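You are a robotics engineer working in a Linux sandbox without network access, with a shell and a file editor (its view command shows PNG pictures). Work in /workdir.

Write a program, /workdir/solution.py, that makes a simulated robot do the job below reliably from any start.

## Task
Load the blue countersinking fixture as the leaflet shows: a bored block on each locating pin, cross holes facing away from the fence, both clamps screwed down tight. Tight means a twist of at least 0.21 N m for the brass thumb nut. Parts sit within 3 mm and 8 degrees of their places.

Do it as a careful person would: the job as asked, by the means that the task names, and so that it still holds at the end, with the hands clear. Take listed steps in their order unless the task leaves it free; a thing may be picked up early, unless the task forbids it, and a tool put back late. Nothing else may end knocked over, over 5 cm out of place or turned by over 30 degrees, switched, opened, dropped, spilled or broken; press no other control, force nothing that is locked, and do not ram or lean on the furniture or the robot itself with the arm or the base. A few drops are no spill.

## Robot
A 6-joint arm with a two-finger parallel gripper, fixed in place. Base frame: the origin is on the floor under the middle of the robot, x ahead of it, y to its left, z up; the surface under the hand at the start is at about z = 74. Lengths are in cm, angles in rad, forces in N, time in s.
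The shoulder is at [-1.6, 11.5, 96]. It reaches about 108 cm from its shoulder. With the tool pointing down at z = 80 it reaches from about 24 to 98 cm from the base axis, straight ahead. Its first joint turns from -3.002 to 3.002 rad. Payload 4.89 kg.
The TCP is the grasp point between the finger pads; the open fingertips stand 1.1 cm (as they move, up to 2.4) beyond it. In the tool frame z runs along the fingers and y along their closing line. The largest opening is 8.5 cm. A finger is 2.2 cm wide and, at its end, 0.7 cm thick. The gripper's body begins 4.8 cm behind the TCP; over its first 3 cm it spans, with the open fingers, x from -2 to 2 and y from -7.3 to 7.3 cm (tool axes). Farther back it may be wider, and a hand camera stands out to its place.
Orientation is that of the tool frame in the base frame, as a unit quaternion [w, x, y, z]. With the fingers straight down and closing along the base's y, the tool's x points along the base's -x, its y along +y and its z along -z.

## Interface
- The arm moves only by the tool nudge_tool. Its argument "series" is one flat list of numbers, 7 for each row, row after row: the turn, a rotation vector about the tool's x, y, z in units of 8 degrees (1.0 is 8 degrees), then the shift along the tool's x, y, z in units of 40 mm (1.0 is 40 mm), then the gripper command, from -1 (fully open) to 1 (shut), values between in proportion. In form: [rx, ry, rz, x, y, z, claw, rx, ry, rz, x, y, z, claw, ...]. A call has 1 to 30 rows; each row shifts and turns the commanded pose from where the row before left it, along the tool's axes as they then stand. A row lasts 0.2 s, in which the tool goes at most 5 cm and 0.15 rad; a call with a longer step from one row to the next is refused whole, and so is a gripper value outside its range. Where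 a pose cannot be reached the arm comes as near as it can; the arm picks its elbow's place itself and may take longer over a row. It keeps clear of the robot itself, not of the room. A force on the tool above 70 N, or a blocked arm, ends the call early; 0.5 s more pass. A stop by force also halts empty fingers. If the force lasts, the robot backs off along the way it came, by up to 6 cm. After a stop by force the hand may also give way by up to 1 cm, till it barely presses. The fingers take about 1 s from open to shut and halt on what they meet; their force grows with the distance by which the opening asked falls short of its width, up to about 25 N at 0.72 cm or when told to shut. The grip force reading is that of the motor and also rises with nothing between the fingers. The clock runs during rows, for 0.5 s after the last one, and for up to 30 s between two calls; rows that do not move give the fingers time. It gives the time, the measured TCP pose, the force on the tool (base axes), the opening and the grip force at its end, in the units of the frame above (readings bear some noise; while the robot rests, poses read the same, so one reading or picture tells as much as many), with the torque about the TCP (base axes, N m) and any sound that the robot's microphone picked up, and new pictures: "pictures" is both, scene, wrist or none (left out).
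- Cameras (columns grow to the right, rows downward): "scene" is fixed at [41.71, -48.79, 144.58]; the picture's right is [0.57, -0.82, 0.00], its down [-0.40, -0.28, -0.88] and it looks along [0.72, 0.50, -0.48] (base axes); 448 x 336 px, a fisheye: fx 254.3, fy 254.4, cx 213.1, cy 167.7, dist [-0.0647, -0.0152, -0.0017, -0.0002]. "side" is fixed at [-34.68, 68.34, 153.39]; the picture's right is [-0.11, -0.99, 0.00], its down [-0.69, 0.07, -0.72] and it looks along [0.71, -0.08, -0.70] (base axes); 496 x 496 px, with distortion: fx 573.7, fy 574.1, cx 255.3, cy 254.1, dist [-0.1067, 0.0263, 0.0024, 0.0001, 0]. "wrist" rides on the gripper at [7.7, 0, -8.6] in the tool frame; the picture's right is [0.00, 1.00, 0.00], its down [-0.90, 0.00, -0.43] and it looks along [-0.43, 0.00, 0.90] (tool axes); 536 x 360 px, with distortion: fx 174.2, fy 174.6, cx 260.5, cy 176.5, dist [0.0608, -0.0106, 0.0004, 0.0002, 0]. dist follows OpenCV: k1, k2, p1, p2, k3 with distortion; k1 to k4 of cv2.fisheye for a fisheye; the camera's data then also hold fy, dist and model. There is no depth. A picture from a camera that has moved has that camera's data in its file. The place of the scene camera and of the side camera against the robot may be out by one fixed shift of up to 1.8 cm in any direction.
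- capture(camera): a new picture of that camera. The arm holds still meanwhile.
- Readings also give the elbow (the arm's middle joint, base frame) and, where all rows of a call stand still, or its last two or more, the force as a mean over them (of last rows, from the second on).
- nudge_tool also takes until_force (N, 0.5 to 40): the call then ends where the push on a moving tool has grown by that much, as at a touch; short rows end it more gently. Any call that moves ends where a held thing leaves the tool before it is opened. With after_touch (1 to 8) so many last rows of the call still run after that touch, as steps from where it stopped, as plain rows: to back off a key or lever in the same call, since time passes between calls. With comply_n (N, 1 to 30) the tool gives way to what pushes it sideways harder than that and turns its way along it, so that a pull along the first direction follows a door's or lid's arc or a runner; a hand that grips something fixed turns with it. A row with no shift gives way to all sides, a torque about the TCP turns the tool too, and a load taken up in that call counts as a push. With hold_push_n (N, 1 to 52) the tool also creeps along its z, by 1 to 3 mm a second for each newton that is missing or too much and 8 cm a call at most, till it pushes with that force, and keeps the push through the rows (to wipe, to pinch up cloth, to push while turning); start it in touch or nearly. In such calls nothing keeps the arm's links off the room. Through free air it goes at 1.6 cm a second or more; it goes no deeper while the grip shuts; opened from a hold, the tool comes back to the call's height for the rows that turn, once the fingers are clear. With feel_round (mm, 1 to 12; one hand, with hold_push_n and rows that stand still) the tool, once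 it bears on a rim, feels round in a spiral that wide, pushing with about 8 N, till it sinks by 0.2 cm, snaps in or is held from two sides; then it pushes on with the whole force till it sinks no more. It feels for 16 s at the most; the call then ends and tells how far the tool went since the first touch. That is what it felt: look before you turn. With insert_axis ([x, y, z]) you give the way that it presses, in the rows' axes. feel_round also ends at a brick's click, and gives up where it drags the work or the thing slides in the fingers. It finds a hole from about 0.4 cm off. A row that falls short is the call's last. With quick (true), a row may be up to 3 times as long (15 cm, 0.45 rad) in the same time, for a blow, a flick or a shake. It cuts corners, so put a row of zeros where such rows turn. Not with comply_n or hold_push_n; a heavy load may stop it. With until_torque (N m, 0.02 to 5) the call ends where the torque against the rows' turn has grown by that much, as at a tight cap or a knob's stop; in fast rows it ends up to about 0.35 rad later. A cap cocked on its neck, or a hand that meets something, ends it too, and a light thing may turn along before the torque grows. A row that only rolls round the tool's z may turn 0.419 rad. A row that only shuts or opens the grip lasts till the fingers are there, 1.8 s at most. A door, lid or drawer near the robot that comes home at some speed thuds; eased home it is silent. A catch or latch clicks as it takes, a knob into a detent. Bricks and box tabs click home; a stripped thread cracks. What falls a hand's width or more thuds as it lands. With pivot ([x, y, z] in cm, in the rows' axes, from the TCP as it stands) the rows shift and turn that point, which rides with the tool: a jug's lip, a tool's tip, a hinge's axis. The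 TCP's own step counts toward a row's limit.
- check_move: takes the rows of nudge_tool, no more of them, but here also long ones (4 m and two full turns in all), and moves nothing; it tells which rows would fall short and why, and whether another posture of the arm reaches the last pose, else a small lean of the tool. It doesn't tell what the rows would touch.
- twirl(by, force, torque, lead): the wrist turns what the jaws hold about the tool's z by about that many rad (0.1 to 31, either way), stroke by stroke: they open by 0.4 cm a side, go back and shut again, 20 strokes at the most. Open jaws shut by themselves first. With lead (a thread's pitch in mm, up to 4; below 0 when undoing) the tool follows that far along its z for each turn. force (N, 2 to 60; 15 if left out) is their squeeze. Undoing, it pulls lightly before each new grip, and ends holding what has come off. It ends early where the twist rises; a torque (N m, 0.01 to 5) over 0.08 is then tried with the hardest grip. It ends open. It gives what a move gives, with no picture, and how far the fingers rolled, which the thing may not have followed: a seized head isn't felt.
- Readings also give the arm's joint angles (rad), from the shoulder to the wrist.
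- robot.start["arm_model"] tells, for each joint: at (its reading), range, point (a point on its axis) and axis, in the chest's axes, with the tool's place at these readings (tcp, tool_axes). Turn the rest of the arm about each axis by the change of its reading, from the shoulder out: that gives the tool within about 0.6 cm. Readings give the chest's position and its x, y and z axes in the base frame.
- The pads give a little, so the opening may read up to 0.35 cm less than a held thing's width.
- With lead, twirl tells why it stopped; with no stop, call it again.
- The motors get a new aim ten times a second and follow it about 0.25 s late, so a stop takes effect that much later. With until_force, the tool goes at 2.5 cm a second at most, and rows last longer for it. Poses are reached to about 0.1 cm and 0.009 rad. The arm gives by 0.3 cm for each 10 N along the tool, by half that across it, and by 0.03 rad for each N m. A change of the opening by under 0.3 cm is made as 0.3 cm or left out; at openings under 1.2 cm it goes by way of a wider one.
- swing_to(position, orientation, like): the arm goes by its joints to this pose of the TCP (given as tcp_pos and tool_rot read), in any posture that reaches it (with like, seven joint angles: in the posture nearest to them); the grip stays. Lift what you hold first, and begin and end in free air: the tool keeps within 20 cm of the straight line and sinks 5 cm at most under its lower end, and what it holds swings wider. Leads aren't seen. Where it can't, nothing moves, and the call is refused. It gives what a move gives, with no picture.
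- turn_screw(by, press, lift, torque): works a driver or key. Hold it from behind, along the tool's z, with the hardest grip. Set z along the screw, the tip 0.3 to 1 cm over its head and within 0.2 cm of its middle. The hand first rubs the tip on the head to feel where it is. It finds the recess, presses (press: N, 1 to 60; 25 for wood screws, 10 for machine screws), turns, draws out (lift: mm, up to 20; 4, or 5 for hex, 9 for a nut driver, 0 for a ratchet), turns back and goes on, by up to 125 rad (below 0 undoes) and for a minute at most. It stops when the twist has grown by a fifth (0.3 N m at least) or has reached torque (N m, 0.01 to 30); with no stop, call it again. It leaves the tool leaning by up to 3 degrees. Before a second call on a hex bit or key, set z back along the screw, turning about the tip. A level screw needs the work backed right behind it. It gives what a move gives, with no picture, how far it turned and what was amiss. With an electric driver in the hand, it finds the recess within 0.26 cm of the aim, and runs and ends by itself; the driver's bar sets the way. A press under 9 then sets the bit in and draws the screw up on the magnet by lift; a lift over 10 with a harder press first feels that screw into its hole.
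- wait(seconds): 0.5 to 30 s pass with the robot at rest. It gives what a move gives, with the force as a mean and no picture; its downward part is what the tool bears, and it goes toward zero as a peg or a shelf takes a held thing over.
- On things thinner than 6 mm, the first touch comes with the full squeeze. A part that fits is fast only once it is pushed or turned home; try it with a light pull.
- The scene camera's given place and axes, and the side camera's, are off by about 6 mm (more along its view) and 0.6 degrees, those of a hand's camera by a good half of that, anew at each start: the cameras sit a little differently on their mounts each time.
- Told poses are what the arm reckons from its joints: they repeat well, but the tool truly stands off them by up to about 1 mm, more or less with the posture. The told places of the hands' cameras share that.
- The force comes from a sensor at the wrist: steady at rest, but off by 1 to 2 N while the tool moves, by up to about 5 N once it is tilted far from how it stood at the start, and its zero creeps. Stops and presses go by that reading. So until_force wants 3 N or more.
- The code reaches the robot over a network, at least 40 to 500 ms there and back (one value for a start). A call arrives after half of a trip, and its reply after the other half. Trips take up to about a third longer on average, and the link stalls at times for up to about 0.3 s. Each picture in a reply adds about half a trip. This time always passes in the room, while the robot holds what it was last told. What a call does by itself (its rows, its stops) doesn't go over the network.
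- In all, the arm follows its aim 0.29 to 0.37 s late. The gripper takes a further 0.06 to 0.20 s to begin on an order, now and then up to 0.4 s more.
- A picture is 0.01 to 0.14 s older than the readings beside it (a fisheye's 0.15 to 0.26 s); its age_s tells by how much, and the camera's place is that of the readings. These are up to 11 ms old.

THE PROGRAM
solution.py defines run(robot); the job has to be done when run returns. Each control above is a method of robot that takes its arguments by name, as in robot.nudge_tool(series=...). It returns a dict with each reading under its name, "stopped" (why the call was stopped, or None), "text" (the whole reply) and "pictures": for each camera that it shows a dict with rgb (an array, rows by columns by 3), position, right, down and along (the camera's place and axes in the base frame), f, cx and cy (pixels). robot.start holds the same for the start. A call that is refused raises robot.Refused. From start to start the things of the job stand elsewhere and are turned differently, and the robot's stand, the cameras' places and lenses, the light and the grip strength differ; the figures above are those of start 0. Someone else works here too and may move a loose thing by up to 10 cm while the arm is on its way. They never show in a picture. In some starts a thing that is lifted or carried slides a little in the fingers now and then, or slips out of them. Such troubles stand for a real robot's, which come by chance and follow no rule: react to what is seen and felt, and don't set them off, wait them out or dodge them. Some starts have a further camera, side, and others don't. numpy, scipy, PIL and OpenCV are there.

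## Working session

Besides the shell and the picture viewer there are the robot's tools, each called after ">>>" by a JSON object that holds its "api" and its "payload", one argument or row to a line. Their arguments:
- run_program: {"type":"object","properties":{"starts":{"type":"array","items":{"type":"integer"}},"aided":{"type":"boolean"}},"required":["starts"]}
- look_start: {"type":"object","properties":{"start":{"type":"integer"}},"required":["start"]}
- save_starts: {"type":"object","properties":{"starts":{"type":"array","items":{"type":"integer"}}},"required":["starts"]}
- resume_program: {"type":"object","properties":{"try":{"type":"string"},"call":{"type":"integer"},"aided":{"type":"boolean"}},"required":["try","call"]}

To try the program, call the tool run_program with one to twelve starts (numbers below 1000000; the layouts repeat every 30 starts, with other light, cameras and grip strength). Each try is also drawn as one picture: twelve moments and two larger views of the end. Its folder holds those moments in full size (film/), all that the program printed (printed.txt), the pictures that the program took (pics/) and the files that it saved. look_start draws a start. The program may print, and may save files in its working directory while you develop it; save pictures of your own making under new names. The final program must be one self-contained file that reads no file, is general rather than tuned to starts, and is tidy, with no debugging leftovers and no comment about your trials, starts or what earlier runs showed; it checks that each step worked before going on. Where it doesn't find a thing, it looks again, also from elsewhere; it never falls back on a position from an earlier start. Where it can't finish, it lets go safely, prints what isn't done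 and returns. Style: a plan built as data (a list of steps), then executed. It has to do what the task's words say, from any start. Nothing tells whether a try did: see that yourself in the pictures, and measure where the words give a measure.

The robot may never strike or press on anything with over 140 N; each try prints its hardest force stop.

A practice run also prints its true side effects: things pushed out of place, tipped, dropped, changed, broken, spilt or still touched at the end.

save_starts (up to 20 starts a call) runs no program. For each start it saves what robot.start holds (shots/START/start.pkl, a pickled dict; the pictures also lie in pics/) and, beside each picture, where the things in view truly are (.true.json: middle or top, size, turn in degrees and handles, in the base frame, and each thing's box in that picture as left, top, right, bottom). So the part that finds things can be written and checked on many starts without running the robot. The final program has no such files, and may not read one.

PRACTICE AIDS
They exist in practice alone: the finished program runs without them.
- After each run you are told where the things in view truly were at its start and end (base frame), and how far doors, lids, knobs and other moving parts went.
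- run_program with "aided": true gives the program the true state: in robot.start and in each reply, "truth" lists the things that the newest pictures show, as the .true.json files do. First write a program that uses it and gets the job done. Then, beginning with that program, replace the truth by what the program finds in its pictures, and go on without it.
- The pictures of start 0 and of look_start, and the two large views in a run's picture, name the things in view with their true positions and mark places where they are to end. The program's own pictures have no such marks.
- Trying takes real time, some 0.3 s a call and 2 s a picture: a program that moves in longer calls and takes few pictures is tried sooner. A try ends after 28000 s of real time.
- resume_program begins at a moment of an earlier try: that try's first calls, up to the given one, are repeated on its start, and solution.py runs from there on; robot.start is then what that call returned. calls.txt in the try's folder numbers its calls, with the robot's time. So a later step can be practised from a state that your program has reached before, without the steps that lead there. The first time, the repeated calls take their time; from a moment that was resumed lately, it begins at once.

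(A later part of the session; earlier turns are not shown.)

```bash
cd /workdir && ls && cat build.sh && wc -l src/*.py solution.py dev/recorder.py && ls runs | tail -30
```

```text
build.sh
dev
pics
runs
shots
solution.py
src
src_v1
src_v2
start0
tmp
cd /workdir; cat src/*.py > tmp/lib.py; cat src/*.py dev/recorder.py > solution.py; python3 -c "import solution"; python3 -m pyflakes tmp/lib.py 2>/dev/null; wc -l tmp/lib.py
   160 src/10_head.py
   206 src/20_arm.py
   195 src/30_camera.py
   294 src/40_parts.py
   238 src/50_plan.py
   508 src/60_job.py
  1640 solution.py
    39 dev/recorder.py
  3280 total
015_start18
015_start19
015_start2
015_start20
015_start26
015_start3
015_start5
015_start8
016_start0
016_start1
016_start10
016_start19
016_start2
016_start23
016_start26
016_start3
016_start4
016_start6
016_start7
016_start9
017_start10
018_start10
019_start10
020_start16
020_start20
020_start22
020_start27
020_start28
020_start29
020_start4
```

```bash
cd /workdir && cat src/10_head.py src/20_arm.py
```

```text
"""Load the countersinking fixture: pins, blocks, clamps, washers, thumb nuts.

Everything is found with the wrist camera, whose mount is first calibrated on
the four holes of the fixture.  Lengths are in cm, angles in rad, forces in N.
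"""
import contextlib
import itertools
import math
from dataclasses import dataclass, replace
from functools import cached_property, lru_cache

import cv2
import numpy as np
from scipy.optimize import least_squares
from scipy.spatial.transform import Rotation

UP = np.array([0.0, 0.0, 1.0])
BENCH_GUESS = 74.0

# The fixture's frame lies on the bench under its middle: x along the holes, y toward the fence.
HOLES_X = (-10.6, -3.8, 3.8, 10.6)
STUDS_X = (-7.2, 7.2)
HOLE_RADIUS = 0.5
PLATE_TOP = 2.2
STUD_TOP = 9.2


class Trouble(Exception):
    """An attempt went wrong."""


# --------------------------------------------------------------------------- geometry

def wrap(angle, period=2 * math.pi):
    return (angle + period / 2) % period - period / 2


def heading(yaw):
    return np.array([math.cos(yaw), math.sin(yaw), 0.0])


def turn(rotvec):
    return Rotation.from_rotvec(rotvec).as_matrix()


def rotvec_of(matrix):
    return Rotation.from_matrix(matrix).as_rotvec()


def apart(a, b):
    """Distance in the plane of the bench."""
    return math.hypot(a[0] - b[0], a[1] - b[1])


def box(x0, x1, y0, y1, z0, z1):
    return np.array(list(itertools.product((x0, x1), (y0, y1), (z0, z1))))


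def ring(radius, z, count=24):
    angles = np.arange(count) * 2 * math.pi / count
    return np.c_[radius * np.cos(angles), radius * np.sin(angles), np.full(count, z)]


def lathe(*profile):
    """A round solid from (radius, z) pairs."""
    return np.concatenate([ring(radius, z) for radius, z in profile])


def disc(radius):
    """A round mask; the radius is in cells."""
    rows, columns = np.ogrid[-int(radius):int(radius) + 1, -int(radius):int(radius) + 1]
    return (np.hypot(rows, columns) <= radius + 0.3).astype(np.uint8)


def paint(mask, pixels, value=1):
    """Fill the convex hull of some pixels."""
    hull = cv2.convexHull(np.round(pixels * 8).astype(np.int32))
    cv2.fillConvexPoly(mask, hull, value, shift=3)


def grid(centre, across, up, half_across, half_up, step):
    """Points of a plane patch as a picture: columns run along `across`, rows along `up`."""
    a = np.arange(-round(half_across / step), round(half_across / step) + 1) * step
    b = np.arange(-round(half_up / step), round(half_up / step) + 1) * step
    return centre + a[None, :, None] * across + b[:, None, None] * up


def level_grid(centre, half, step):
    return grid(centre, heading(0), heading(math.pi / 2), half, half, step)


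@dataclass(frozen=True)
class Frame:
    """A place and an orientation."""
    pos: np.ndarray
    rot: np.ndarray

    @classmethod
    def level(cls, pos, yaw):
        return cls(np.array(pos, float), turn(UP * yaw))

    @property
    def yaw(self):
        return math.atan2(self.rot[1, 0], self.rot[0, 0])

    @property
    def tilt(self):
        return math.acos(np.clip(self.rot[2, 2], -1, 1))

    def at(self, x, y, z):
        return self.world(np.array([x, y, z], float))

    def world(self, points):
        return points @ self.rot.T + self.pos

    def local(self, points):
        return (points - self.pos) @ self.rot

    def times(self, other):
        return Frame(self.world(other.pos), self.rot @ other.rot)

    def inverse(self):
        return Frame(-self.pos @ self.rot, self.rot.T)

    def moved(self, step):
        """Shifted by step[:3] and turned about its own origin by step[3:]."""
        return Frame(self.pos + step[:3], turn(step[3:]) @ self.rot)


@dataclass(frozen=True)
class Pose:
    """A pose of the tool with a level closing line.

    The wrist camera looks toward `yaw`; `lean` swings the fingers that way.
    """
    pos: np.ndarray
    yaw: float
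    lean: float = 0.0

    @classmethod
    def of(cls, frame):
        closing, fingers = frame.rot[:, 1], frame.rot[:, 2]
        yaw = math.atan2(-closing[0], closing[1])
        return cls(frame.pos, yaw, math.atan2(fingers @ heading(yaw), -fingers[2]))

    @cached_property
    def frame(self):
        ahead, sin, cos = heading(self.yaw), math.sin(self.lean), math.cos(self.lean)
        axes = -cos * ahead - sin * UP, heading(self.yaw + math.pi / 2), sin * ahead - cos * UP
        return Frame(self.pos, np.array(axes).T)

    def shifted(self, by):
        return replace(self, pos=self.pos + by)

    def raised(self, by):
        return self.shifted(UP * by)

    def at_height(self, z):
        return self.raised(z - self.pos[2])


# --------------------------------------------------------------------------- arm and hand

FULL_OPENING = 8.5


def fingertip(opening):
    """How far the fingertips stand beyond the TCP; the fingers swing on parallel links."""
    return math.sqrt(5.715 ** 2 - (opening / 2 - 0.65) ** 2) - 3.31


def finger_solids(opening):
    """The two fingers as convex solids in the tool frame."""
    y, z = opening / 2, fingertip(opening)
    right = [box(-1.1, 1.1, y, y + 0.75, z - 3.9, z),
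             box(-0.8, 0.8, y + 0.7, y + 1.45, z - 3.9, z - 0.7),
             np.r_[box(-1.4, 1.4, y, y + 1.5, z - 4.0, z - 3.8),
                   box(-1.9, 1.9, y, y + 3.2, z - 5.6, z - 4.6)],
             np.r_[box(-1.4, 1.4, y + 1.6, y + 3.2, z - 5.6, z - 4.6),
                   box(-1.4, 1.4, 5.4, 7.1, -9.6, -7.4)],
             np.r_[box(-1.95, 1.95, y, y + 1.5, z - 5.6, z - 4.6),
                   box(-1.95, 1.95, 0.6, 2.0, -8.6, -7.4)]]
    return right + [solid * [1, -1, 1] for solid in right]


PALM = np.r_[box(-1.9, 1.9, -2.3, 2.3, -6.0, -5.4), ring(4.2, -8.6, 12)]
BODY = [PALM, np.r_[ring(4.2, -8.6, 12), ring(4.6, -15, 12)], np.r_[ring(4.6, -15, 12), ring(5.5, -28, 12)],
        box(-5.4, 0, -2.5, 2.5, -13, -8), box(4, 10.1, -1.6, 1.6, -12, -8.1)]


def filled(solids, spacing):
    """Points all over some convex solids."""
    points = np.concatenate([np.linspace(a, b, math.ceil(np.linalg.norm(b - a) / spacing) + 2)
                             for solid in solids for a, b in itertools.combinations(solid, 2)])
    points = np.concatenate([*solids, points])
    return points[np.unique(np.round(points / spacing), axis=0, return_index=True)[1]]


@lru_cache(maxsize=None)
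def hand_points(*openings):
    """Points of the hand in the tool frame, with its fingers at each of the openings."""
    fingers = [solid for opening in openings for solid in finger_solids(opening)]
    return np.concatenate([*fingers, filled(fingers, 0.6), body_points()])


@lru_cache(maxsize=None)
def body_points():
    return filled(BODY, 1.5)


class Arm:
    """Moves the tool in the base frame.

    The robot takes steps relative to its commanded pose, which it never tells.  That pose is
    tracked here, and a small Kalman filter corrects it from the readings.
    """
    REACH_NOISE = np.array([0.045] * 3 + [0.0035] * 3)

    def __init__(self, robot):
        self.robot = robot
        self.reading = robot.start
        self.grip = -1.0
        model = robot.start["arm_model"]
        point, axis = np.array(model["point"]), np.array(model["axis"])
        self.base = point[0] + robot.start["chest position"]
        self.stretch = sum(np.linalg.norm(np.cross(b - a, axis[1]))
                           for a, b in ((point[1], point[3]), (point[3], point[4])))
        self.side_offset = (point[6] - point[0]) @ axis[1]
        self.wrist_link = abs((point[6] - point[4]) @ axis[5])
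        self.tool_length = abs((model["tcp"] - point[5]) @ axis[6])
        self.resync()

    @property
    def tool(self):
        w, x, y, z = self.reading["tool_rot"]
        return Frame(np.array(self.reading["tcp_pos"], float),
                     Rotation.from_quat([x, y, z, w]).as_matrix())

    @property
    def opening(self):
        return self.reading["width"]

    @property
    def torque(self):
        """The twist that the hand exerts, clockwise from above."""
        return self.reading["torque"][2]

    @property
    def pose(self):
        """The commanded pose."""
        return Pose.of(self.aim)

    def resync(self):
        self.aim = self.tool
        self.doubt = np.diag(self.REACH_NOISE ** 2)

    def bearing(self, pose):
        """The first joint's angle at a pose, and the wrist's place from the shoulder."""
        wrist = pose.pos - self.tool_length * pose.frame.rot[:, 2] - self.base
        radius = max(math.hypot(*wrist[:2]), self.side_offset)
        return math.atan2(wrist[1], wrist[0]) - math.asin(self.side_offset / radius), wrist

    def roll(self, pose):
        return wrap(pose.yaw - self.bearing(pose)[0])

    def posture(self, pose):
        """How far the arm is stretched at a pose, how high its forearm ends, and its last joint's angle."""
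        bearing, wrist = self.bearing(pose)
        rot = pose.frame.rot
        link = np.cross(rot[:, 2], heading(bearing + math.pi / 2))
        link /= np.linalg.norm(link)
        forearm_end = wrist - self.wrist_link * link
        return (math.hypot(forearm_end @ heading(bearing), forearm_end[2]), self.base[2] + forearm_end[2],
                math.atan2(rot[:, 1] @ link, -rot[:, 0] @ link))

    def can_reach(self, pose):
        stretch, height, last_joint = self.posture(pose)
        return (24 < stretch < self.stretch - 0.8 and height > BENCH_GUESS + 15
                and abs(last_joint) < 2.9 and abs(self.bearing(pose)[0]) < 1.8)

    def within_reach(self, pose):
        """The pose, drawn in toward the robot as far as it has to be."""
        for _ in range(5):
            excess = self.posture(pose)[0] - self.stretch + 0.4
            if excess < 0.02:
                break
            pose = pose.shifted(-excess * heading(self.bearing(pose)[0]))
        return pose

    def path(self, start, goal, step):
        """Poses from start to goal, within reach, turning the way round that the last joint allows."""
        swing = wrap(self.bearing(goal)[0] - self.bearing(start)[0])
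        by_yaw = swing + self.roll(goal) - self.roll(start)
        by_lean, way = goal.lean - start.lean, goal.pos - start.pos
        sway = self.tool_length * math.hypot(by_lean, by_yaw * max(abs(start.lean), abs(goal.lean)))
        count = math.ceil(max(np.linalg.norm(way) / step, (np.linalg.norm(way) + sway) / 4.0,
                              math.hypot(by_yaw, by_lean) / 0.135, 1e-6))
        return [self.within_reach(Pose(start.pos + share * way, start.yaw + share * by_yaw,
                                       start.lean + share * by_lean))
                for share in np.arange(1, count + 1) / count]

    def move(self, *goals, step=4.0, opening=None, rest=0, picture=False, **options):
        """Go from goal to goal in straight lines; returns why the move stopped early, or None."""
        if opening is not None:
            self.grip = float(np.clip(1 - 2 * opening / FULL_OPENING, -1, 1))
        poses = [self.pose]
        for goal in goals:
            poses += poses[-1:] * (len(poses) > 1) + self.path(poses[-1], goal, step)
        frames = [pose.frame for pose in poses[1:]] or [self.aim]
        frames += frames[-1:] * rest
        while frames:
            chunk, frames = frames[:30], frames[30:]
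            if picture and not frames:
                options["pictures"] = "wrist"
            stopped = self.send(chunk, **options)
            if stopped:
                return stopped
        return None

    def twist(self, centre, angle, rows, **options):
        """Turn the hand clockwise about the upright through a point."""
        turns = [turn(-UP * angle * share) for share in np.arange(1, rows + 1) / rows]
        return self.send([Frame(centre + by @ (self.aim.pos - centre), by @ self.aim.rot)
                          for by in turns], **options)

    def send(self, frames, **options):
        start, series = self.aim, []
        for before, after in zip([start] + frames, frames):
            series += [*rotvec_of(before.rot.T @ after.rot) / math.radians(8),
                       *before.local(after.pos) / 4.0, self.grip]
        try:
            self.reading = self.robot.nudge_tool(series=[float(v) for v in series], **options)
        except self.robot.Refused as refusal:
            raise Trouble(f"a move was refused: {refusal}") from refusal
        stopped = self.reading["stopped"] or next(
            (key for key in self.reading if key.startswith("out of reach")), None)
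        if stopped and "on the row's line" in stopped and np.allclose(
                start.rot, frames[-1].rot, atol=0.01):
            line = frames[-1].pos - start.pos
            line /= max(np.linalg.norm(line), 1e-9)
            self.aim = Frame(start.pos + line * (line @ (self.tool.pos - start.pos)), frames[-1].rot)
            self.doubt[:3, :3] += np.outer(line, line) * 0.05 ** 2
        elif stopped or "hold_push_n" in options or "comply_n" in options:
            self.resync()
        else:
            self.aim = frames[-1]
            if np.linalg.norm(self.aim.pos - start.pos) > 2.0 and "until_force" not in options:
                self.correct(self.aim.pos - start.pos)
        return stopped

    def correct(self, way):
        """Learn from where a free move ended how the commanded pose differs from the tracked one."""
        spread = np.eye(6)
        spread[:3, 3:] = np.cross(np.eye(3), way).T
        self.doubt = spread @ self.doubt @ spread.T + np.diag((self.REACH_NOISE / 30) ** 2)
        tool = self.tool
        miss = np.r_[tool.pos - self.aim.pos, rotvec_of(tool.rot @ self.aim.rot.T)]
        noise = np.diag(self.REACH_NOISE ** 2)
        if miss @ np.linalg.solve(self.doubt + noise, miss) > 60:
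            self.resync()
            return
        gain = self.doubt @ np.linalg.inv(self.doubt + noise)
        change = gain @ miss
        self.aim = Frame(self.aim.pos + change[:3], turn(change[3:]) @ self.aim.rot)
        self.doubt -= gain @ self.doubt
```

```bash
cd /workdir && cat src/30_camera.py src/40_parts.py
```

```text
# --------------------------------------------------------------------------- wrist camera

CAMERA_AXES = Rotation.from_matrix([[0, -0.9, -0.43], [1, 0, 0], [0, -0.43, 0.9]]).as_matrix()
CAMERA_PLACE = np.array([7.7, 0.0, -8.7])


# Colours as log(red / green), log(blue / green) and log(green), each less that of the bench's wood.
WOOD_FROM_GREY = np.array([0.145, -0.22, 1.2])
STAINS = {
    "wood": ((-0.06, -0.08, -1.2), (0.05, 0.10, 0.5)),
    "green": ((-0.90, -0.10, -2.0), (-0.28, 0.32, 0.5)),
    "blue": ((-1.20, 0.42, -2.0), (-0.26, 1.40, 1.0)),
    "beech": ((0.05, -0.30, -0.9), (0.17, -0.06, 0.5)),
    "copper": ((0.17, -1.60, -2.0), (0.90, -0.08, 1.0)),
    "brass": ((-0.15, -1.60, -1.2), (0.16, -0.28, 1.0)),
    "steel": ((-0.27, 0.15, -0.15), (-0.08, 0.44, 1.5)),
    "black": ((-0.30, 0.15, -2.0), (-0.08, 0.55, -0.1)),
}


class View:
    """One wrist picture.  `mount` holds the camera's shift and turn off its drawn place."""

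    def __init__(self, reading, mount):
        picture = reading["pictures"]["wrist"]
        self.rgb = np.asarray(picture["rgb"], np.float32)
        self.focal = np.array([picture["f"], picture.get("fy", picture["f"])])
        self.middle = np.array([picture["cx"], picture["cy"]])
        self.dist = np.r_[picture.get("dist", []), np.zeros(5)][:5]
        told = Rotation.from_matrix(np.c_[picture["right"], picture["down"], picture["along"]])
        self.tool = Frame(np.array(reading["tcp_pos"], float), told.as_matrix() @ CAMERA_AXES.T)
        self.opening = reading["width"]
        self.set_mount(mount)
        self.mask_hand()
        self.stains = self.sort_colours()

    def set_mount(self, mount):
        self.camera = self.tool.times(Frame(CAMERA_PLACE + mount[:3], CAMERA_AXES @ turn(mount[3:])))

    def mask_hand(self):
        hand = [self.tool.world(solid) for solid in finger_solids(self.opening) + [PALM]]
        self.hand = cv2.dilate(self.outline(hand), disc(2))

    def sort_colours(self):
        """A mask for each stain.  The grey hand, then the wood itself, set the white balance."""
        red, green, blue = cv2.split(np.log(cv2.GaussianBlur(self.rgb, (0, 0), 0.7) + 3))
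        tint = cv2.merge([red - green, blue - green, green])
        wood = np.median(tint[cv2.erode(self.hand, disc(12)) > 0], axis=0) + WOOD_FROM_GREY
        for spread in (0.1, 0.06):
            near = (np.abs(tint - wood)[..., :2].max(2) < spread) & (self.hand == 0)
            if near.sum() > 4000:
                wood = np.median(tint[near], axis=0)
        tint -= wood
        return {name: cv2.inRange(tint, *bounds) for name, bounds in STAINS.items()}

    def project(self, points):
        """Pixels of points; what is behind the lens or far off its axis lands outside the picture."""
        local = self.camera.local(points)
        depth = np.maximum(local[..., 2], 1e-3)
        x, y = local[..., 0] / depth, local[..., 1] / depth
        r2 = np.minimum(x * x + y * y, 3.6)
        k1, k2, p1, p2, k3 = self.dist
        scale = 1 + r2 * (k1 + r2 * (k2 + r2 * k3))
        xy = np.where(r2 < 3.6, x * y, 0)
        bent = np.stack([x * scale + 2 * p1 * xy + p2 * (r2 + 2 * np.minimum(x * x, r2)),
                         y * scale + 2 * p2 * xy + p1 * (r2 + 2 * np.minimum(y * y, r2))], -1)
        return np.clip(bent * self.focal + self.middle, -3000, 3000)

    def onto_level(self, points, z):
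        """Where the lines of sight through some points meet a level plane."""
        sight = points - self.camera.pos
        return self.camera.pos + sight * ((z - self.camera.pos[2]) / sight[:, 2:])

    def outline(self, solids):
        """Mask of the pixels that convex solids cover."""
        mask = np.zeros(self.rgb.shape[:2], np.uint8)
        for solid in solids:
            ahead = solid[self.camera.local(solid)[:, 2] > 0.3]
            if len(ahead) >= 3:
                paint(mask, self.project(ahead))
        return mask

    def sample(self, points, image, hidden=0):
        """An image of this view at a 2-D array of points, and which of them are in sight."""
        pixels = self.project(points).astype(np.float32)
        values = cv2.remap(image, pixels, None, cv2.INTER_LINEAR, borderMode=cv2.BORDER_REPLICATE)
        seen = cv2.remap(self.hand | hidden, pixels, None, cv2.INTER_NEAREST, borderValue=1) == 0
        return values, seen

    def share(self, stain, points, hidden=0):
        """How much of a stain there is at the points, from 0 to 1, and which are in sight."""
        values, seen = self.sample(points, self.stains[stain], hidden)
        return values * seen / np.float32(255), seen

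    def pixel_size(self, point):
        return np.linalg.norm(point - self.camera.pos) / self.focal[0]


def find_hole(view, guess, radius, search):
    """The middle of a dark round hole in a level face near `guess`, or None."""
    step = radius / 10
    points = level_grid(guess, search + 1.6 * radius, step)
    grey = view.rgb.mean(2)
    patch, seen = view.sample(points, grey)
    hole, half = np.pad(disc(9.7), 7), 16
    match = cv2.matchTemplate(patch, 1 - hole.astype(np.float32), cv2.TM_CCOEFF_NORMED)
    match *= cv2.erode(seen.astype(np.uint8), np.ones_like(hole))[half:-half, half:-half]
    _, score, _, (column, row) = cv2.minMaxLoc(match)
    if score < 0.72:
        return None
    centre = points[row + half, column + half].copy()
    spokes, radii = ring(1.0, 0.0, 32), np.linspace(0.45, 1.55, 45) * radius
    terms = np.c_[spokes[:, :2], np.ones(len(spokes))]
    for _ in range(3):
        pixels = view.project(centre + spokes[:, None] * radii[None, :, None])
        profile = cv2.remap(grey, pixels.astype(np.float32), None, cv2.INTER_CUBIC)
        rise = np.maximum(profile[:, 4:] - profile[:, :-4], 1e-3) ** 3
        edge = rise @ radii[2:-2] / rise.sum(1)
        fit = np.linalg.lstsq(terms, edge, rcond=None)[0]
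        centre[:2] += fit[:2]
    round_enough = np.std(edge - terms @ fit) < max(0.03, 0.25 * view.pixel_size(centre))
    return centre if round_enough and abs(fit[2] - radius) < 0.2 * radius else None


# --------------------------------------------------------------------------- the fixture

def blue_bars(view, bench):
    """Blue patches that could be all or part of the fixture, best first, as (frame, length)."""
    step = 0.25
    points = level_grid(np.r_[view.tool.pos[:2], bench + PLATE_TOP], 60, step)
    blue = (view.share("blue", points)[0] > 0.5).astype(np.uint8)
    blue = cv2.morphologyEx(blue, cv2.MORPH_CLOSE, np.ones((7, 7), np.uint8))
    blue = cv2.morphologyEx(blue, cv2.MORPH_OPEN, np.ones((11, 11), np.uint8))
    bars = []
    for contour in cv2.findContours(blue, cv2.RETR_EXTERNAL, cv2.CHAIN_APPROX_NONE)[0]:
        corners = cv2.boxPoints(cv2.minAreaRect(contour)) * step + points[0, 0, :2]
        short, long = sorted((corners[1] - corners[0], corners[2] - corners[1]), key=np.linalg.norm)
        length, width = np.linalg.norm(long), np.linalg.norm(short)
        if 11 < length < 35 and 4 < width < 11.5:
            bars.append((Frame.level([*corners.mean(0), bench], math.atan2(long[1], long[0])), length))
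    return sorted(bars, key=lambda bar: abs(bar[1] - 28))


def fixture_in(view, bar):
    """The fixture's frame if a blue bar has its row of four holes, else None."""
    found = [(x, find_hole(view, bar.at(x, 0, PLATE_TOP), HOLE_RADIUS, 2.0)) for x in HOLES_X]
    found = [(x, hole) for x, hole in found if hole is not None]
    if len(found) < 3:
        return None
    terms = np.array([[1.0, x] for x, _ in found])
    holes = np.array([hole[:2] for _, hole in found])
    middle, along = np.linalg.lstsq(terms, holes, rcond=None)[0]
    if abs(np.linalg.norm(along) - 1) > 0.08 or np.abs(terms @ [middle, along] - holes).max() > 0.3:
        return None
    frames = [Frame.level([*middle, bar.pos[2]], math.atan2(along[1], along[0]) + flip)
              for flip in (0, math.pi)]

    def blue_on_fence(frame):
        strip = grid(frame.at(0, 2.9, PLATE_TOP + 1.6), frame.rot[:, 0], frame.rot[:, 1], 12, 0.3, 0.15)
        return view.share("blue", strip)[0].mean()

    return min(frames, key=blue_on_fence)


def calibrate(views, fixture, mount, bench=None):
    """Fit the camera's mount and the fixture's frame to the holes in all views.

    `bench` is the bench's height, if it has been felt.
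    """
    values = np.r_[mount, fixture.pos[:2], bench or fixture.pos[2], fixture.yaw]
    for search in (1.2, 0.3):
        sightings = []
        for view, x in itertools.product(views, HOLES_X):
            guess = fixture.at(x, 0, PLATE_TOP)
            sight = guess - view.camera.pos
            if -sight[2] > 0.55 * np.linalg.norm(sight):
                hole = find_hole(view, guess, HOLE_RADIUS, search)
                if hole is not None:
                    sightings.append((view, x, view.project(hole)))
        if len(sightings) < 10:
            raise Trouble("the fixture's holes are not seen well enough")

        def misses(trial):
            frame = Frame.level(trial[6:9], trial[9])
            for view in views:
                view.set_mount(trial[:6])
            return np.concatenate([view.project(frame.at(x, 0, PLATE_TOP)) - pixel
                                   for view, x, pixel in sightings]
                                  + [trial[:3] * 0.2, trial[3:6] * 15, [20 * (trial[8] - (bench or trial[8]))]])

        values = least_squares(misses, values, loss="cauchy", f_scale=0.4).x
        fixture = Frame.level(values[6:9], values[9])
    return values[:6], fixture


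# --------------------------------------------------------------------------- parts

def tilted(degrees):
    """The direction in a part that points up when its axis is tilted that far toward its x."""
    return np.array([-math.sin(math.radians(degrees)), 0.0, math.cos(math.radians(degrees))])


@dataclass(frozen=True, eq=False)
class Kind:
    """A sort of part.  Its frame lies in the middle of its widest piece, with z along its axis."""
    name: str
    count: int
    stain: str
    solids: tuple          # convex pieces, from the bottom up
    rests: tuple           # ways to lie, each as the direction that points up; the first is upright
    symmetry: float = 0.0  # the least turn about z that leaves its shape as it was; 0 if round
    bore: float = 0.0
    mirror: bool = False   # its sides mirror the bench, so only the top shows its stain
    tips: float = 0.0      # how low on the upright part the fingertips go
    max_lean: float = 0.0  # of the hand that grips the upright part

    @cached_property
    def points(self):
        return np.concatenate(self.solids)

    @cached_property
    def cloud(self):
        return filled(self.solids, 0.2)

    @cached_property
    def radius(self):
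        return np.hypot(*self.points[:, :2].T).max()

    def height_at(self, rest):
        return -(self.points @ rest).min()

    def lying(self, rest, spot, yaw):
        """The frame of a part that rests on a spot."""
        axis = np.cross(rest, UP) if abs(rest[2]) < 0.99 else heading(math.pi / 2)
        rot = turn(UP * yaw) @ turn(axis / np.linalg.norm(axis) * math.acos(rest[2]))
        return Frame(spot + UP * self.height_at(rest), rot)


PIN = Kind("locating pin", 4, "copper",
           (lathe((0.36, -1.9), (0.475, -1.6), (0.475, -0.4)), lathe((1.2, -0.4), (1.2, 0.4)),
            lathe((0.625, 0.4), (0.625, 1.5), (0.3, 2.1))),
           (UP, tilted(63), tilted(90), tilted(114)), tips=0.7, max_lean=0.55)
BLOCK = Kind("bored block", 4, "steel", (box(-2.1, 2.1, -2.1, 2.1, -1.8, 1.8),),
             (UP, tilted(90)), symmetry=math.pi / 2, bore=0.63, mirror=True, tips=0.0, max_lean=0.66)
CLAMP = Kind("clamp", 2, "black",
             (np.r_[box(-1.0, 1.0, -1.5, 1.5, -1.4, -1.4), box(-1.25, 1.25, -1.5, 1.5, -0.6, -0.6)],
              box(-2.2, 2.2, -1.5, 1.5, -0.6, 0.6)),
             (UP, heading(math.pi / 2), tilted(90), -UP), symmetry=math.pi, bore=0.45,
             tips=-0.42, max_lean=0.55)
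WASHER = Kind("washer", 2, "steel", (lathe((1.25, -0.25), (1.25, 0.25)),), (UP,),
              bore=0.47, mirror=True, tips=-0.13, max_lean=0.33)
NUT = Kind("thumb nut", 2, "brass", (lathe((1.0, -1.1), (1.0, -0.6)), lathe((1.5, -0.6), (1.5, 0.6))),
           (UP, tilted(90), -UP), bore=0.43, tips=-0.55, max_lean=0.44)
STAND = Kind("pin stand", 1, "beech", (box(-8.4, 8.4, -2.4, 2.4, -1.0, 1.0),), (UP,), symmetry=math.pi)
FIXTURE = Kind("fixture", 1, "blue",
               (box(-14, 14, -4, 4, 0, PLATE_TOP), box(-15.8, 15.8, -1.3, 1.3, 0, 1.2),
                box(-14, 14, 2.25, 3.45, PLATE_TOP, 3.95),
                *(lathe((0.4, PLATE_TOP), (0.4, STUD_TOP)) + [x, 0, 0] for x in STUDS_X)), (UP,))


@dataclass(eq=False)
class Part:
    kind: Kind
    frame: Frame
    match: float = 1.0   # how well it fits the pictures
    faced: bool = False  # a block's cross hole is known to be on its -y side

    @property
    def pos(self):
        return self.frame.pos

    @property
    def solids(self):
        return [self.frame.world(solid) for solid in self.kind.solids]

    def top_face(self, solid):
        """The corners of a piece's level top, if it has one."""
        heights = solid @ self.frame.rot[2]
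        top = solid[heights > heights.max() - 0.45]
        flat = np.abs(self.frame.rot[2]).max() > 0.99 and (self.kind.symmetry or self.stands)
        return top if flat else None

    @property
    def stands(self):
        return abs(self.frame.rot[2, 2]) > 0.9

    @property
    def bore_rim(self):
        """The upper rim of the hole through the part, if that looks up."""
        if self.kind.bore and self.stands:
            ends = self.kind.points[:, 2]
            return ring(self.kind.bore, ends.max() if self.frame.rot[2, 2] > 0 else ends.min())
        return None


def screened(view, things, point):
    """Mask of what stands between the camera and a point."""
    screens = []
    for thing in things:
        target, eye = thing.frame.local(np.array([point, view.camera.pos]))
        for solid in thing.kind.solids:
            nearest = np.clip(target, solid.min(0), solid.max(0))
            if (eye - nearest) @ (target - nearest) <= 0:
                screens.append(thing.frame.world(solid))
    return view.outline(screens)


def candidates(kind, views, centre, half):
    """Spots on the level of `centre` where the views agree on a patch of the kind's stain."""
    step = 0.25
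    top = max(kind.solids, key=lambda solid: np.ptp(solid[:, 0]))[:, 2].max()
    points = level_grid(centre + UP * (kind.height_at(UP) + top - 0.2), half, step)
    total, weights = 0, 1e-9
    for view in views:
        share, seen = view.share(kind.stain, points)
        weight = seen / np.linalg.norm(points - view.camera.pos, axis=2) ** 4
        total, weights = total + share * weight * 1e6, weights + weight * 1e6
    stain = (total / weights).astype(np.float32)
    inner, outer = disc(0.9 * kind.radius / step), disc((kind.radius + 1.2) / step)
    response = (1.6 * cv2.filter2D(stain, -1, inner / inner.sum())
                - 1.6 * cv2.filter2D(stain, -1, outer / outer.sum()))
    peaks = (response > 0.16) & (response >= cv2.dilate(response, inner))
    return [np.r_[spot[:2], centre[2]] for spot in points[peaks][np.argsort(-response[peaks])]]


def match_shape(kind, frames, views, others, search=1.2):
    """Of some frames, each free to shift on its level, the one that best explains the stain.

    The part's `match` tells how well it does; None if the part would be mostly out of sight.
    """
    step = 0.1 if kind.radius < 4 else 0.3
    slack, half = round(search / step), np.linalg.norm(kind.points, axis=1).max() + 1.6
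    level = frames[0].pos
    points = level_grid(level, half + slack * step, step)
    patches = [(view, *view.share(kind.stain, points, screened(view, others, level))) for view in views]

    def drawn(part, view, whole=False):
        def pixels(solid):
            return (view.onto_level(part.frame.world(solid), level[2]) - points[0, 0])[:, :2] / step - slack

        mask = np.zeros((len(points) - 2 * slack,) * 2, np.float32)
        for solid in kind.solids:
            top = part.top_face(solid) if kind.mirror and not whole else None
            paint(mask, pixels(solid if top is None else top))
        if kind.mirror and not whole and part.stands:
            paint(mask, pixels(part.bore_rim), 0)
        return mask

    trials = []
    for frame in frames:
        part = Part(kind, frame)
        gain = sum(cv2.matchTemplate(2 * share - seen, drawn(part, view), cv2.TM_CCORR)
                   for view, share, seen in patches)
        trials.append((*cv2.minMaxLoc(gain)[1::2], part))
    _, (column, row), part = max(trials, key=lambda trial: trial[0])
    found = expected = stray = in_sight = 0
    for view, share, seen in patches:
        mask, whole = drawn(part, view), drawn(part, view, whole=True)
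        window = np.s_[row:row + len(mask), column:column + len(mask)]
        fringe = cv2.dilate(whole, disc(0.7 / step)) - cv2.dilate(whole, disc(0.15 / step))
        found += (share[window] * mask).sum()
        expected += (seen[window] * mask).sum()
        stray += (share[window] * fringe).sum()
        in_sight = max(in_sight, (seen[window] * mask).sum() / mask.sum())
    if in_sight < 0.45:
        return None
    shift = np.array([column - slack, row - slack, 0, 0, 0, 0]) * step
    return Part(kind, part.frame.moved(shift), found / (expected + stray))


def visible_edges(part, view, hidden):
    """Points along the edges that a view shows, in the part's frame, and their normals in the picture."""
    eye = part.frame.local(view.camera.pos)
    shapes = [(solid, solid) for solid in part.kind.solids]
    shapes += [(part.top_face(solid), solid) for solid in part.kind.solids]
    shapes.append((part.bore_rim, None))
    edges, normals = [], []
    for shape, owner in shapes:
        if shape is None:
            continue
        cover = [] if owner is None else [
            part.frame.world(solid) for solid in part.kind.solids if solid is not owner
            and (solid[:, 2].mean() - owner[:, 2].mean()) * (eye[2] - owner[:, 2].mean()) > 0]
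        covered = view.hand | hidden | view.outline(cover)
        pixels = view.project(part.frame.world(shape)).astype(np.float32)
        hull = cv2.convexHull(pixels, returnPoints=False)[:, 0]
        for a, b in zip(hull, np.roll(hull, 1)):
            along = pixels[b] - pixels[a]
            count = math.ceil(np.linalg.norm(along) / 2)
            for share in (np.arange(count) + 0.5) / max(count, 1):
                point = shape[a] + share * (shape[b] - shape[a])
                column, row = np.round(pixels[a] + share * along).astype(int)
                if 3 < row < covered.shape[0] - 4 and 3 < column < covered.shape[1] - 4 \
                        and not covered[row, column]:
                    edges.append(point)
                    normals.append(np.array([along[1], -along[0]]) / np.linalg.norm(along))
    return np.reshape(edges, (-1, 3)), np.reshape(normals, (-1, 2))


def fit_edges(part, views, others, freedoms, reaches=(2.5, 1.5, 1.2)):
    """Move a part until its edges lie on those of the pictures.

    Each row of `freedoms` is a likely step of the part (shift and turn).  Returns the part
    with the share of its edges that were found.
    """
    start, amounts = part.frame, np.zeros(len(freedoms))
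    hidden = [screened(view, others, part.pos) for view in views]
    found = 0.0
    for reach in reaches:
        part = replace(part, frame=start.moved(amounts @ freedoms))
        offsets = np.arange(-reach - 0.5, reach + 0.51, 0.125)
        rows, misses, weights = [], [], []
        for view, mask in zip(views, hidden):
            edges, normals = visible_edges(part, view, mask)
            if len(edges) == 0:
                continue
            pixels = view.project(part.frame.world(edges))
            line = (pixels[:, None] + normals[:, None] * offsets[:, None]).astype(np.float32)
            profile = cv2.remap(np.sqrt(view.rgb), line, None, cv2.INTER_CUBIC)
            rise = np.linalg.norm(profile[:, 8:] - profile[:, :-8], axis=2)
            peak = rise.argmax(1)
            misses.append(offsets[4:-4][peak])
            weights.append(np.clip(rise.max(1) - 0.4, 0, 1) * (peak > 0) * (peak < rise.shape[1] - 1))
            rows.append(np.array([((view.project(part.frame.moved(0.05 * step).world(edges)) - pixels)
                                   * normals).sum(1) / 0.05 for step in freedoms]).T)
        if not rows:
            break
        rows, misses, weights = map(np.concatenate, (rows, misses, weights))
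        change = np.zeros(len(freedoms))
        for _ in range(6):
            trust = weights / (1 + ((misses - rows @ change) / 0.5) ** 2)
            change = np.linalg.solve(rows.T * trust @ rows + np.eye(len(freedoms)),
                                     rows.T * trust @ misses - amounts)
        amounts += change
        found = np.mean((weights > 0.1) & (np.abs(misses - rows @ change) < 0.7))
    return replace(part, frame=start.moved(amounts @ freedoms)), found


ON_A_LEVEL = np.diag([0.5, 0.5, 0, 0, 0, 0.2])[[0, 1, 5]]


def best_views(views, point, count=3):
    """The nearest views that have a point well in sight."""
    patch = level_grid(point, 1.5, 1.5)
    clear = [view for view in views if view.share("wood", patch)[1].mean() > 0.6]
    return sorted(clear, key=lambda view: view.pixel_size(point))[:count]


def locate(kind, spot, views, others):
    """The part of this kind that rests near a spot, or None."""
    views = best_views(views, spot + UP * kind.height_at(UP))
    fits = []
    for rest in kind.rests if views else ():
        span = kind.symmetry if abs(rest[2]) > 0.99 else 2 * math.pi
        frames = [kind.lying(rest, spot, yaw) for yaw in np.arange(0, span or 0.1, math.pi / 18)]
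        part = match_shape(kind, frames, views, others)
        if part and part.match > 0.5:
            part, edges = fit_edges(part, views, others, ON_A_LEVEL)
            fits.append(replace(part, match=part.match * edges))
    return max(fits, key=lambda fit: fit.match + 0.08 * (fit.frame.tilt < 0.1), default=None)


def sits(part, view, others):
    """Whether a picture shows the edges and the stain of a part in this very place."""
    seen, edges = fit_edges(part, [view], others, np.diag([0.05, 0.05, 0.3, 0, 0, 0.05])[[0, 1, 2, 5]])
    faces = [part.top_face(solid) if part.kind.mirror else solid for solid in part.kind.solids]
    mask = view.outline(map(seen.frame.world, faces)) > (view.hand | screened(view, others, part.pos))
    stain = np.count_nonzero(view.stains[part.kind.stain][mask]) / max(mask.sum(), 1)
    return edges > 0.4 and edges + stain > 1.0 and abs(seen.pos[2] - part.pos[2]) < 0.45


def cross_hole_evidence(block, view, others):
    """For each side of a block, how dark a spot its middle has; NaN where it is not seen well."""
    evidence = np.full(4, np.nan)
    hidden = screened(view, others, block.pos)
    spot = np.pad(disc(3.2), 6).astype(np.float32)
    around = (disc(9) - np.pad(disc(6), 3)).astype(np.float32)
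    for side in range(4):
        normal = block.frame.rot @ heading(side * math.pi / 2)
        middle = block.pos + 2.1 * normal
        sight = view.camera.pos - middle
        if sight @ normal > np.linalg.norm(sight) * max(0.43, 2.8 * view.pixel_size(middle)):
            face = grid(middle, np.cross(UP, normal), UP, 0.96, 0.96, 0.08)
            grey, seen = view.sample(face, view.rgb.mean(2), hidden)
            if seen.all():
                means = [cv2.matchTemplate(grey, part / part.sum(), cv2.TM_CCORR) for part in (spot, around)]
                evidence[side] = (1 - means[0] / means[1]).max()
    return evidence
```

```bash
cd /workdir && cat src/50_plan.py
```

```text
# --------------------------------------------------------------------------- room to move

CELL = 0.25
MAP_HALF = np.array([54.0, 36.0])
MARGINS = (0.25, 0.5, 0.75, 1.25, 2.0)
MARGIN_COST = {0.25: 3.0, 0.5: 1.2, 0.75: 0.5, 1.25: 0.15, 2.0: 0.0, 0: math.inf}


def chart(fixture, views, known):
    """Maps in the fixture's frame: heights of whatever is not a known thing, and bare bench."""
    points = grid(fixture.pos, fixture.rot[:, 0], fixture.rot[:, 1], *MAP_HALF, 2 * CELL)
    solids = [solid for thing in known for solid in thing.solids]
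    benches = [cv2.morphologyEx(view.stains["wood"] | view.stains["green"], cv2.MORPH_OPEN, disc(2))
               for view in views]
    bare = taken = np.zeros(points.shape[:2], bool)
    for view, bench in zip(views, benches):
        share, seen = view.sample(points, bench)
        bare = bare | (seen & (share > 127))
        taken = taken | view.sample(points, bench, cv2.dilate(view.outline(solids), disc(4)))[1]
    taken = (taken & ~bare & (np.cumsum(bare, axis=0) > 0)).astype(np.uint8)
    for thing in known[1:]:
        paint(taken, (fixture.local(np.concatenate(thing.solids))[:, :2] + MAP_HALF) / (2 * CELL), 0)
    taken = cv2.morphologyEx(taken, cv2.MORPH_OPEN, np.ones((3, 3), np.uint8)) > 0
    heights, solid = np.zeros(taken.shape, np.float32), taken
    for z in (1.5, 3, 5, 8, 11, 14, 18, 22, 28):
        heights[solid] = z
        for view, bench in zip(views, benches):
            share, seen = view.sample(points + UP * z, bench)
            solid = solid & ~(seen & (share > 127))
    # What begins a little behind the fixture and runs on is a leaflet, and those lean back.
    across = np.linspace(-MAP_HALF[1], MAP_HALF[1], len(heights))[:, None]
    foot = np.maximum.accumulate(np.where(taken, -MAP_HALF[1], across), axis=0)
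    heights = np.where((9 < foot) & (foot < 20), np.minimum(heights, 1 + 2.1 * (across - foot)), heights)
    size = tuple(np.round(2 * MAP_HALF / CELL).astype(int) + 1)
    return [cv2.resize(image.astype(np.float32), size, interpolation=cv2.INTER_NEAREST)
            for image in (heights, bare)]


class Room:
    """A height map of the bench, to keep the hand clear of what stands on it."""

    def __init__(self, fixture, heights, things):
        self.fixture, self.heights = fixture, heights.copy()
        solids = [fixture.local(solid) for thing in things for solid in thing.solids]
        for solid in solids:
            footprint = np.zeros_like(heights)
            paint(footprint, (solid[:, :2] + MAP_HALF) / CELL, solid[:, 2].max())
            np.maximum(self.heights, footprint, out=self.heights)
        self.grown = [cv2.dilate(self.heights, disc(margin / CELL)) for margin in MARGINS]

    def cells(self, points):
        """Map indices of some points, and their heights over the bench."""
        local = self.fixture.local(points)
        columns, rows = np.round(np.clip(local[:, :2] + MAP_HALF, 0, 2 * MAP_HALF) / CELL).astype(int).T
        return (rows, columns), local[:, 2]

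    @cached_property
    def space(self):
        """How far each cell is from anything that stands on the bench."""
        return cv2.distanceTransform((self.heights == 0).astype(np.uint8), cv2.DIST_L2, 5) * CELL

    def height_at(self, point):
        return self.heights[self.cells(point[None])[0]][0]

    def margin(self, points):
        """The widest of the margins by which the points stay clear sideways, or 0."""
        cells, z = self.cells(points)
        return max((margin for margin, grown in zip(MARGINS, self.grown) if (z > grown[cells]).all()),
                   default=0)

    def headroom(self, points):
        cells, z = self.cells(points)
        return (z - self.grown[-2][cells]).min()

    def sees(self, eye, target):
        cells, z = self.cells(np.linspace(eye, target, 80))
        return (z > self.heights[cells]).all()


# --------------------------------------------------------------------------- ways to grip and put

LEAN_RANGE = (-0.96, 0.7)
HOVER = 5.0
DETOUR = 8.0  # the cost of putting a part down to take it anew


@dataclass(frozen=True)
class Grip:
    """A way to hold a part: the tool's frame in that of the part."""
    tool: Frame
    width: float
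    upright: bool  # it holds the part as it must be held to be fitted
    opening: float = 0.0

    def pose(self, part):
        return Pose.of(part.frame.times(self.tool))

    @property
    def release(self):
        return self.width + 0.7

    def rests(self, kind):
        """The ways to lie into which this grip can turn a part."""
        return [rest for rest in kind.rests if abs(rest @ self.tool.rot[:, 1]) < 0.1
                and LEAN_RANGE[0] < holding(self, rest, 0, np.zeros(3)).lean < LEAN_RANGE[1]]

    def holds(self, opening):
        return abs(opening - self.width) < 0.1 + 0.08 * self.width


def grips(part):
    """All ways to take a part between the fingers, with a level closing line."""
    kind, up = part.kind, part.frame.rot[2]
    yaws = np.arange(0, 2 * math.pi - 0.01, math.pi / (2 if kind.symmetry or not part.stands else 12))
    for yaw, lean in itertools.product(yaws, np.arange(-28, 29) * 0.11):
        rot = Pose(np.zeros(3), yaw, lean).frame.rot
        world = Frame(part.pos, part.frame.rot @ rot)
        if abs(world.rot[2, 1]) > 0.05 or not LEAN_RANGE[0] < Pose.of(world).lean < LEAN_RANGE[1]:
            continue
        upright, tips = abs(lean) < kind.max_lean + 0.01, []
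        if upright:
            tips = [UP * (kind.tips + 1.1 * abs(math.sin(lean))) + heading(yaw) * np.clip(2 * lean, -0.6, 0.6)]
        elif part.frame.tilt > 0.1:
            places = itertools.product((0, 1.1, -1.1), (0, 0.65, -0.65))
            for along, aside in places if kind is PIN else [(0, 0)]:
                tip = UP * along + rot @ [aside, 0, 0.35]
                lowest = kind.height_at(up) + tip @ up - 1.1 * abs(world.rot[2, 0])
                tips.append(tip + up * max(0.0, 0.15 - lowest))
        for tip in tips:
            x, y, z = Frame(tip, rot).local(kind.cloud).T
            pinched, passed = y[(np.abs(x) < 0.9) & (z < -0.15)], y[(np.abs(x) < 1.3) & (z < 0.05)]
            if len(pinched) and np.ptp(passed) - np.ptp(pinched) < 0.04:
                width = round(np.ptp(passed), 1)
                yield Grip(Frame(tip - rot[:, 2] * fingertip(width), rot), width, upright)


def price(option):
    return option[0]


def holding(grip, up, yaw, place):
    """The pose with this yaw that has the held part at `place`, with its direction `up` upward."""
    inward = grip.tool.inverse()
    up = inward.rot @ up
    pose = Pose(np.zeros(3), yaw, math.atan2(-up[0], -up[2]))
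    return pose.shifted(place - pose.frame.rot @ inward.pos)


def in_hand(part, grip, tool):
    return replace(part, frame=tool.times(grip.tool.inverse()))


class Planner:
    """Weighs poses by reach, by room around the hand and by how far they lean."""

    def __init__(self, arm, room):
        self.arm, self.room = arm, room

    def cost(self, pose, *openings, doubt=1.0):
        if not (LEAN_RANGE[0] < pose.lean < LEAN_RANGE[1]
                and self.arm.can_reach(pose) and self.arm.can_reach(pose.raised(HOVER))):
            return math.inf
        margin = self.room.margin(pose.frame.world(hand_points(*openings)))
        return doubt * MARGIN_COST[margin] + 2 * abs(pose.lean) + 0.1 * abs(self.arm.roll(pose))

    def picks(self, part):
        """The grips that can be had, as (cost, grip), cheapest first."""
        options = []
        for grip in grips(part):
            pose = grip.pose(part)
            cost, opening = min((self.cost(pose, grip.width, grip.width + gap) + extra, grip.width + gap)
                                for gap, extra in ((1.6, 0.0), (0.8, 0.6)))
            if cost < math.inf:
                cost += 2 * (not self.room.sees(pose.raised(HOVER).frame.world(CAMERA_PLACE), part.pos))
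                cost += 0 if grip.upright else 2 * abs(grip.tool.inverse().pos[0])
                options.append((cost, replace(grip, opening=opening)))
        return sorted(options, key=price)

    def fitting(self, part, grip, seat):
        """The best pose that has a held part on its seat, as (cost, pose)."""
        kind, offset = part.kind, Pose.of(grip.tool).yaw
        if not grip.upright or kind is BLOCK and not part.faced:
            return math.inf, None
        if kind is NUT:
            poses = [holding(grip, UP, self.arm.bearing(Pose(seat.pos, 0))[0] + STROKE / 2, seat.pos)]
            poses = [pose for pose in poses if abs(pose.lean) < 0.1]
        else:
            spins = {BLOCK: 1, CLAMP: 2}.get(kind, 24)
            poses = [holding(grip, UP, seat.yaw + offset + spin * 2 * math.pi / spins, seat.pos)
                     for spin in range(spins)]
        options = [(self.cost(pose.raised(0.1), grip.width, grip.release, doubt=0.25), pose) for pose in poses]
        return min([(math.inf, None)] + options, key=price)

    def setting_down(self, part, grip, spots, limit=math.inf):
        """The poses that have a held part on a free spot, as (cost, pose); more upright is cheaper."""
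        options = []
        for rest, (rank, spot) in itertools.product(grip.rests(part.kind), enumerate(spots)):
            tilt = math.acos(rest[2])
            in_vain = tilt > part.frame.tilt - 0.2 and apart(spot, part.pos) < 5
            toll = DETOUR + 6 * tilt + 0.3 * rank + 5 * in_vain
            for yaw in np.arange(8) * math.pi / 4:
                pose = holding(grip, rest, yaw, spot + UP * part.kind.height_at(rest))
                if toll + 2 * abs(pose.lean) < limit:
                    options.append((toll + self.cost(pose.raised(0.5), grip.width, grip.width + 1.6), pose))
        return sorted((option for option in options if option[0] < limit), key=price)

    def prospect(self, part):
        """The cost of the best grip by which a part could next be turned more upright."""
        if part.frame.tilt < 0.1:
            return 0.0
        return next((cost for cost, grip in self.picks(part) for rest in grip.rests(part.kind)
                     if math.acos(rest[2]) < part.frame.tilt - 0.2), DETOUR)

    def sliding(self, part):
        """How shut fingertips can press on a hemmed-in part and slide it clear, as (pose, shift).

        What lies on a round side rolls under the fingertips, and soon out from under them.
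        """
        room, points = self.room, part.frame.world(part.kind.cloud)
        top = points[points[:, 2] > points[:, 2].max() - 0.1].mean(0)
        rolls = not (part.stands or part.kind.symmetry)
        shifts = []
        for way in ring(1.0, 0.0, 16):
            lengths = np.arange(0, 2.1 if rolls else 4.1, 0.5)
            gaps = [room.space[room.cells(points + way * length)[0]] for length in lengths]
            if all((gap == 0).sum() <= (gaps[0] == 0).sum() for gap in gaps):
                shifts += [(min(gap.min(), 2.5) - 0.15 * length, way, length)
                           for gap, length in zip(gaps, lengths) if length > 1.6]
        options = [(math.inf, None)]
        for gain, way, length in sorted(shifts, key=lambda shift: -shift[0])[:5]:
            for yaw, lean, aside in itertools.product(np.arange(12) * math.pi / 6, (0, 0.3), (0, 0.4, 0.8)):
                pose, edge = Pose(np.zeros(3), yaw, lean), np.array([1.1 * (lean > 0), 0, fingertip(0)])
                pose = pose.shifted(top + way * aside - pose.frame.world(edge))
                cost = max(self.cost(pose.shifted(way * by), 0) for by in (0, length / 2, length))
                cost += 2 * aside - 3 * gain - 2 * rolls * abs(heading(yaw) @ way)
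                options.append((cost, (pose, way * length)))
        return min(options, key=price)[1]
```

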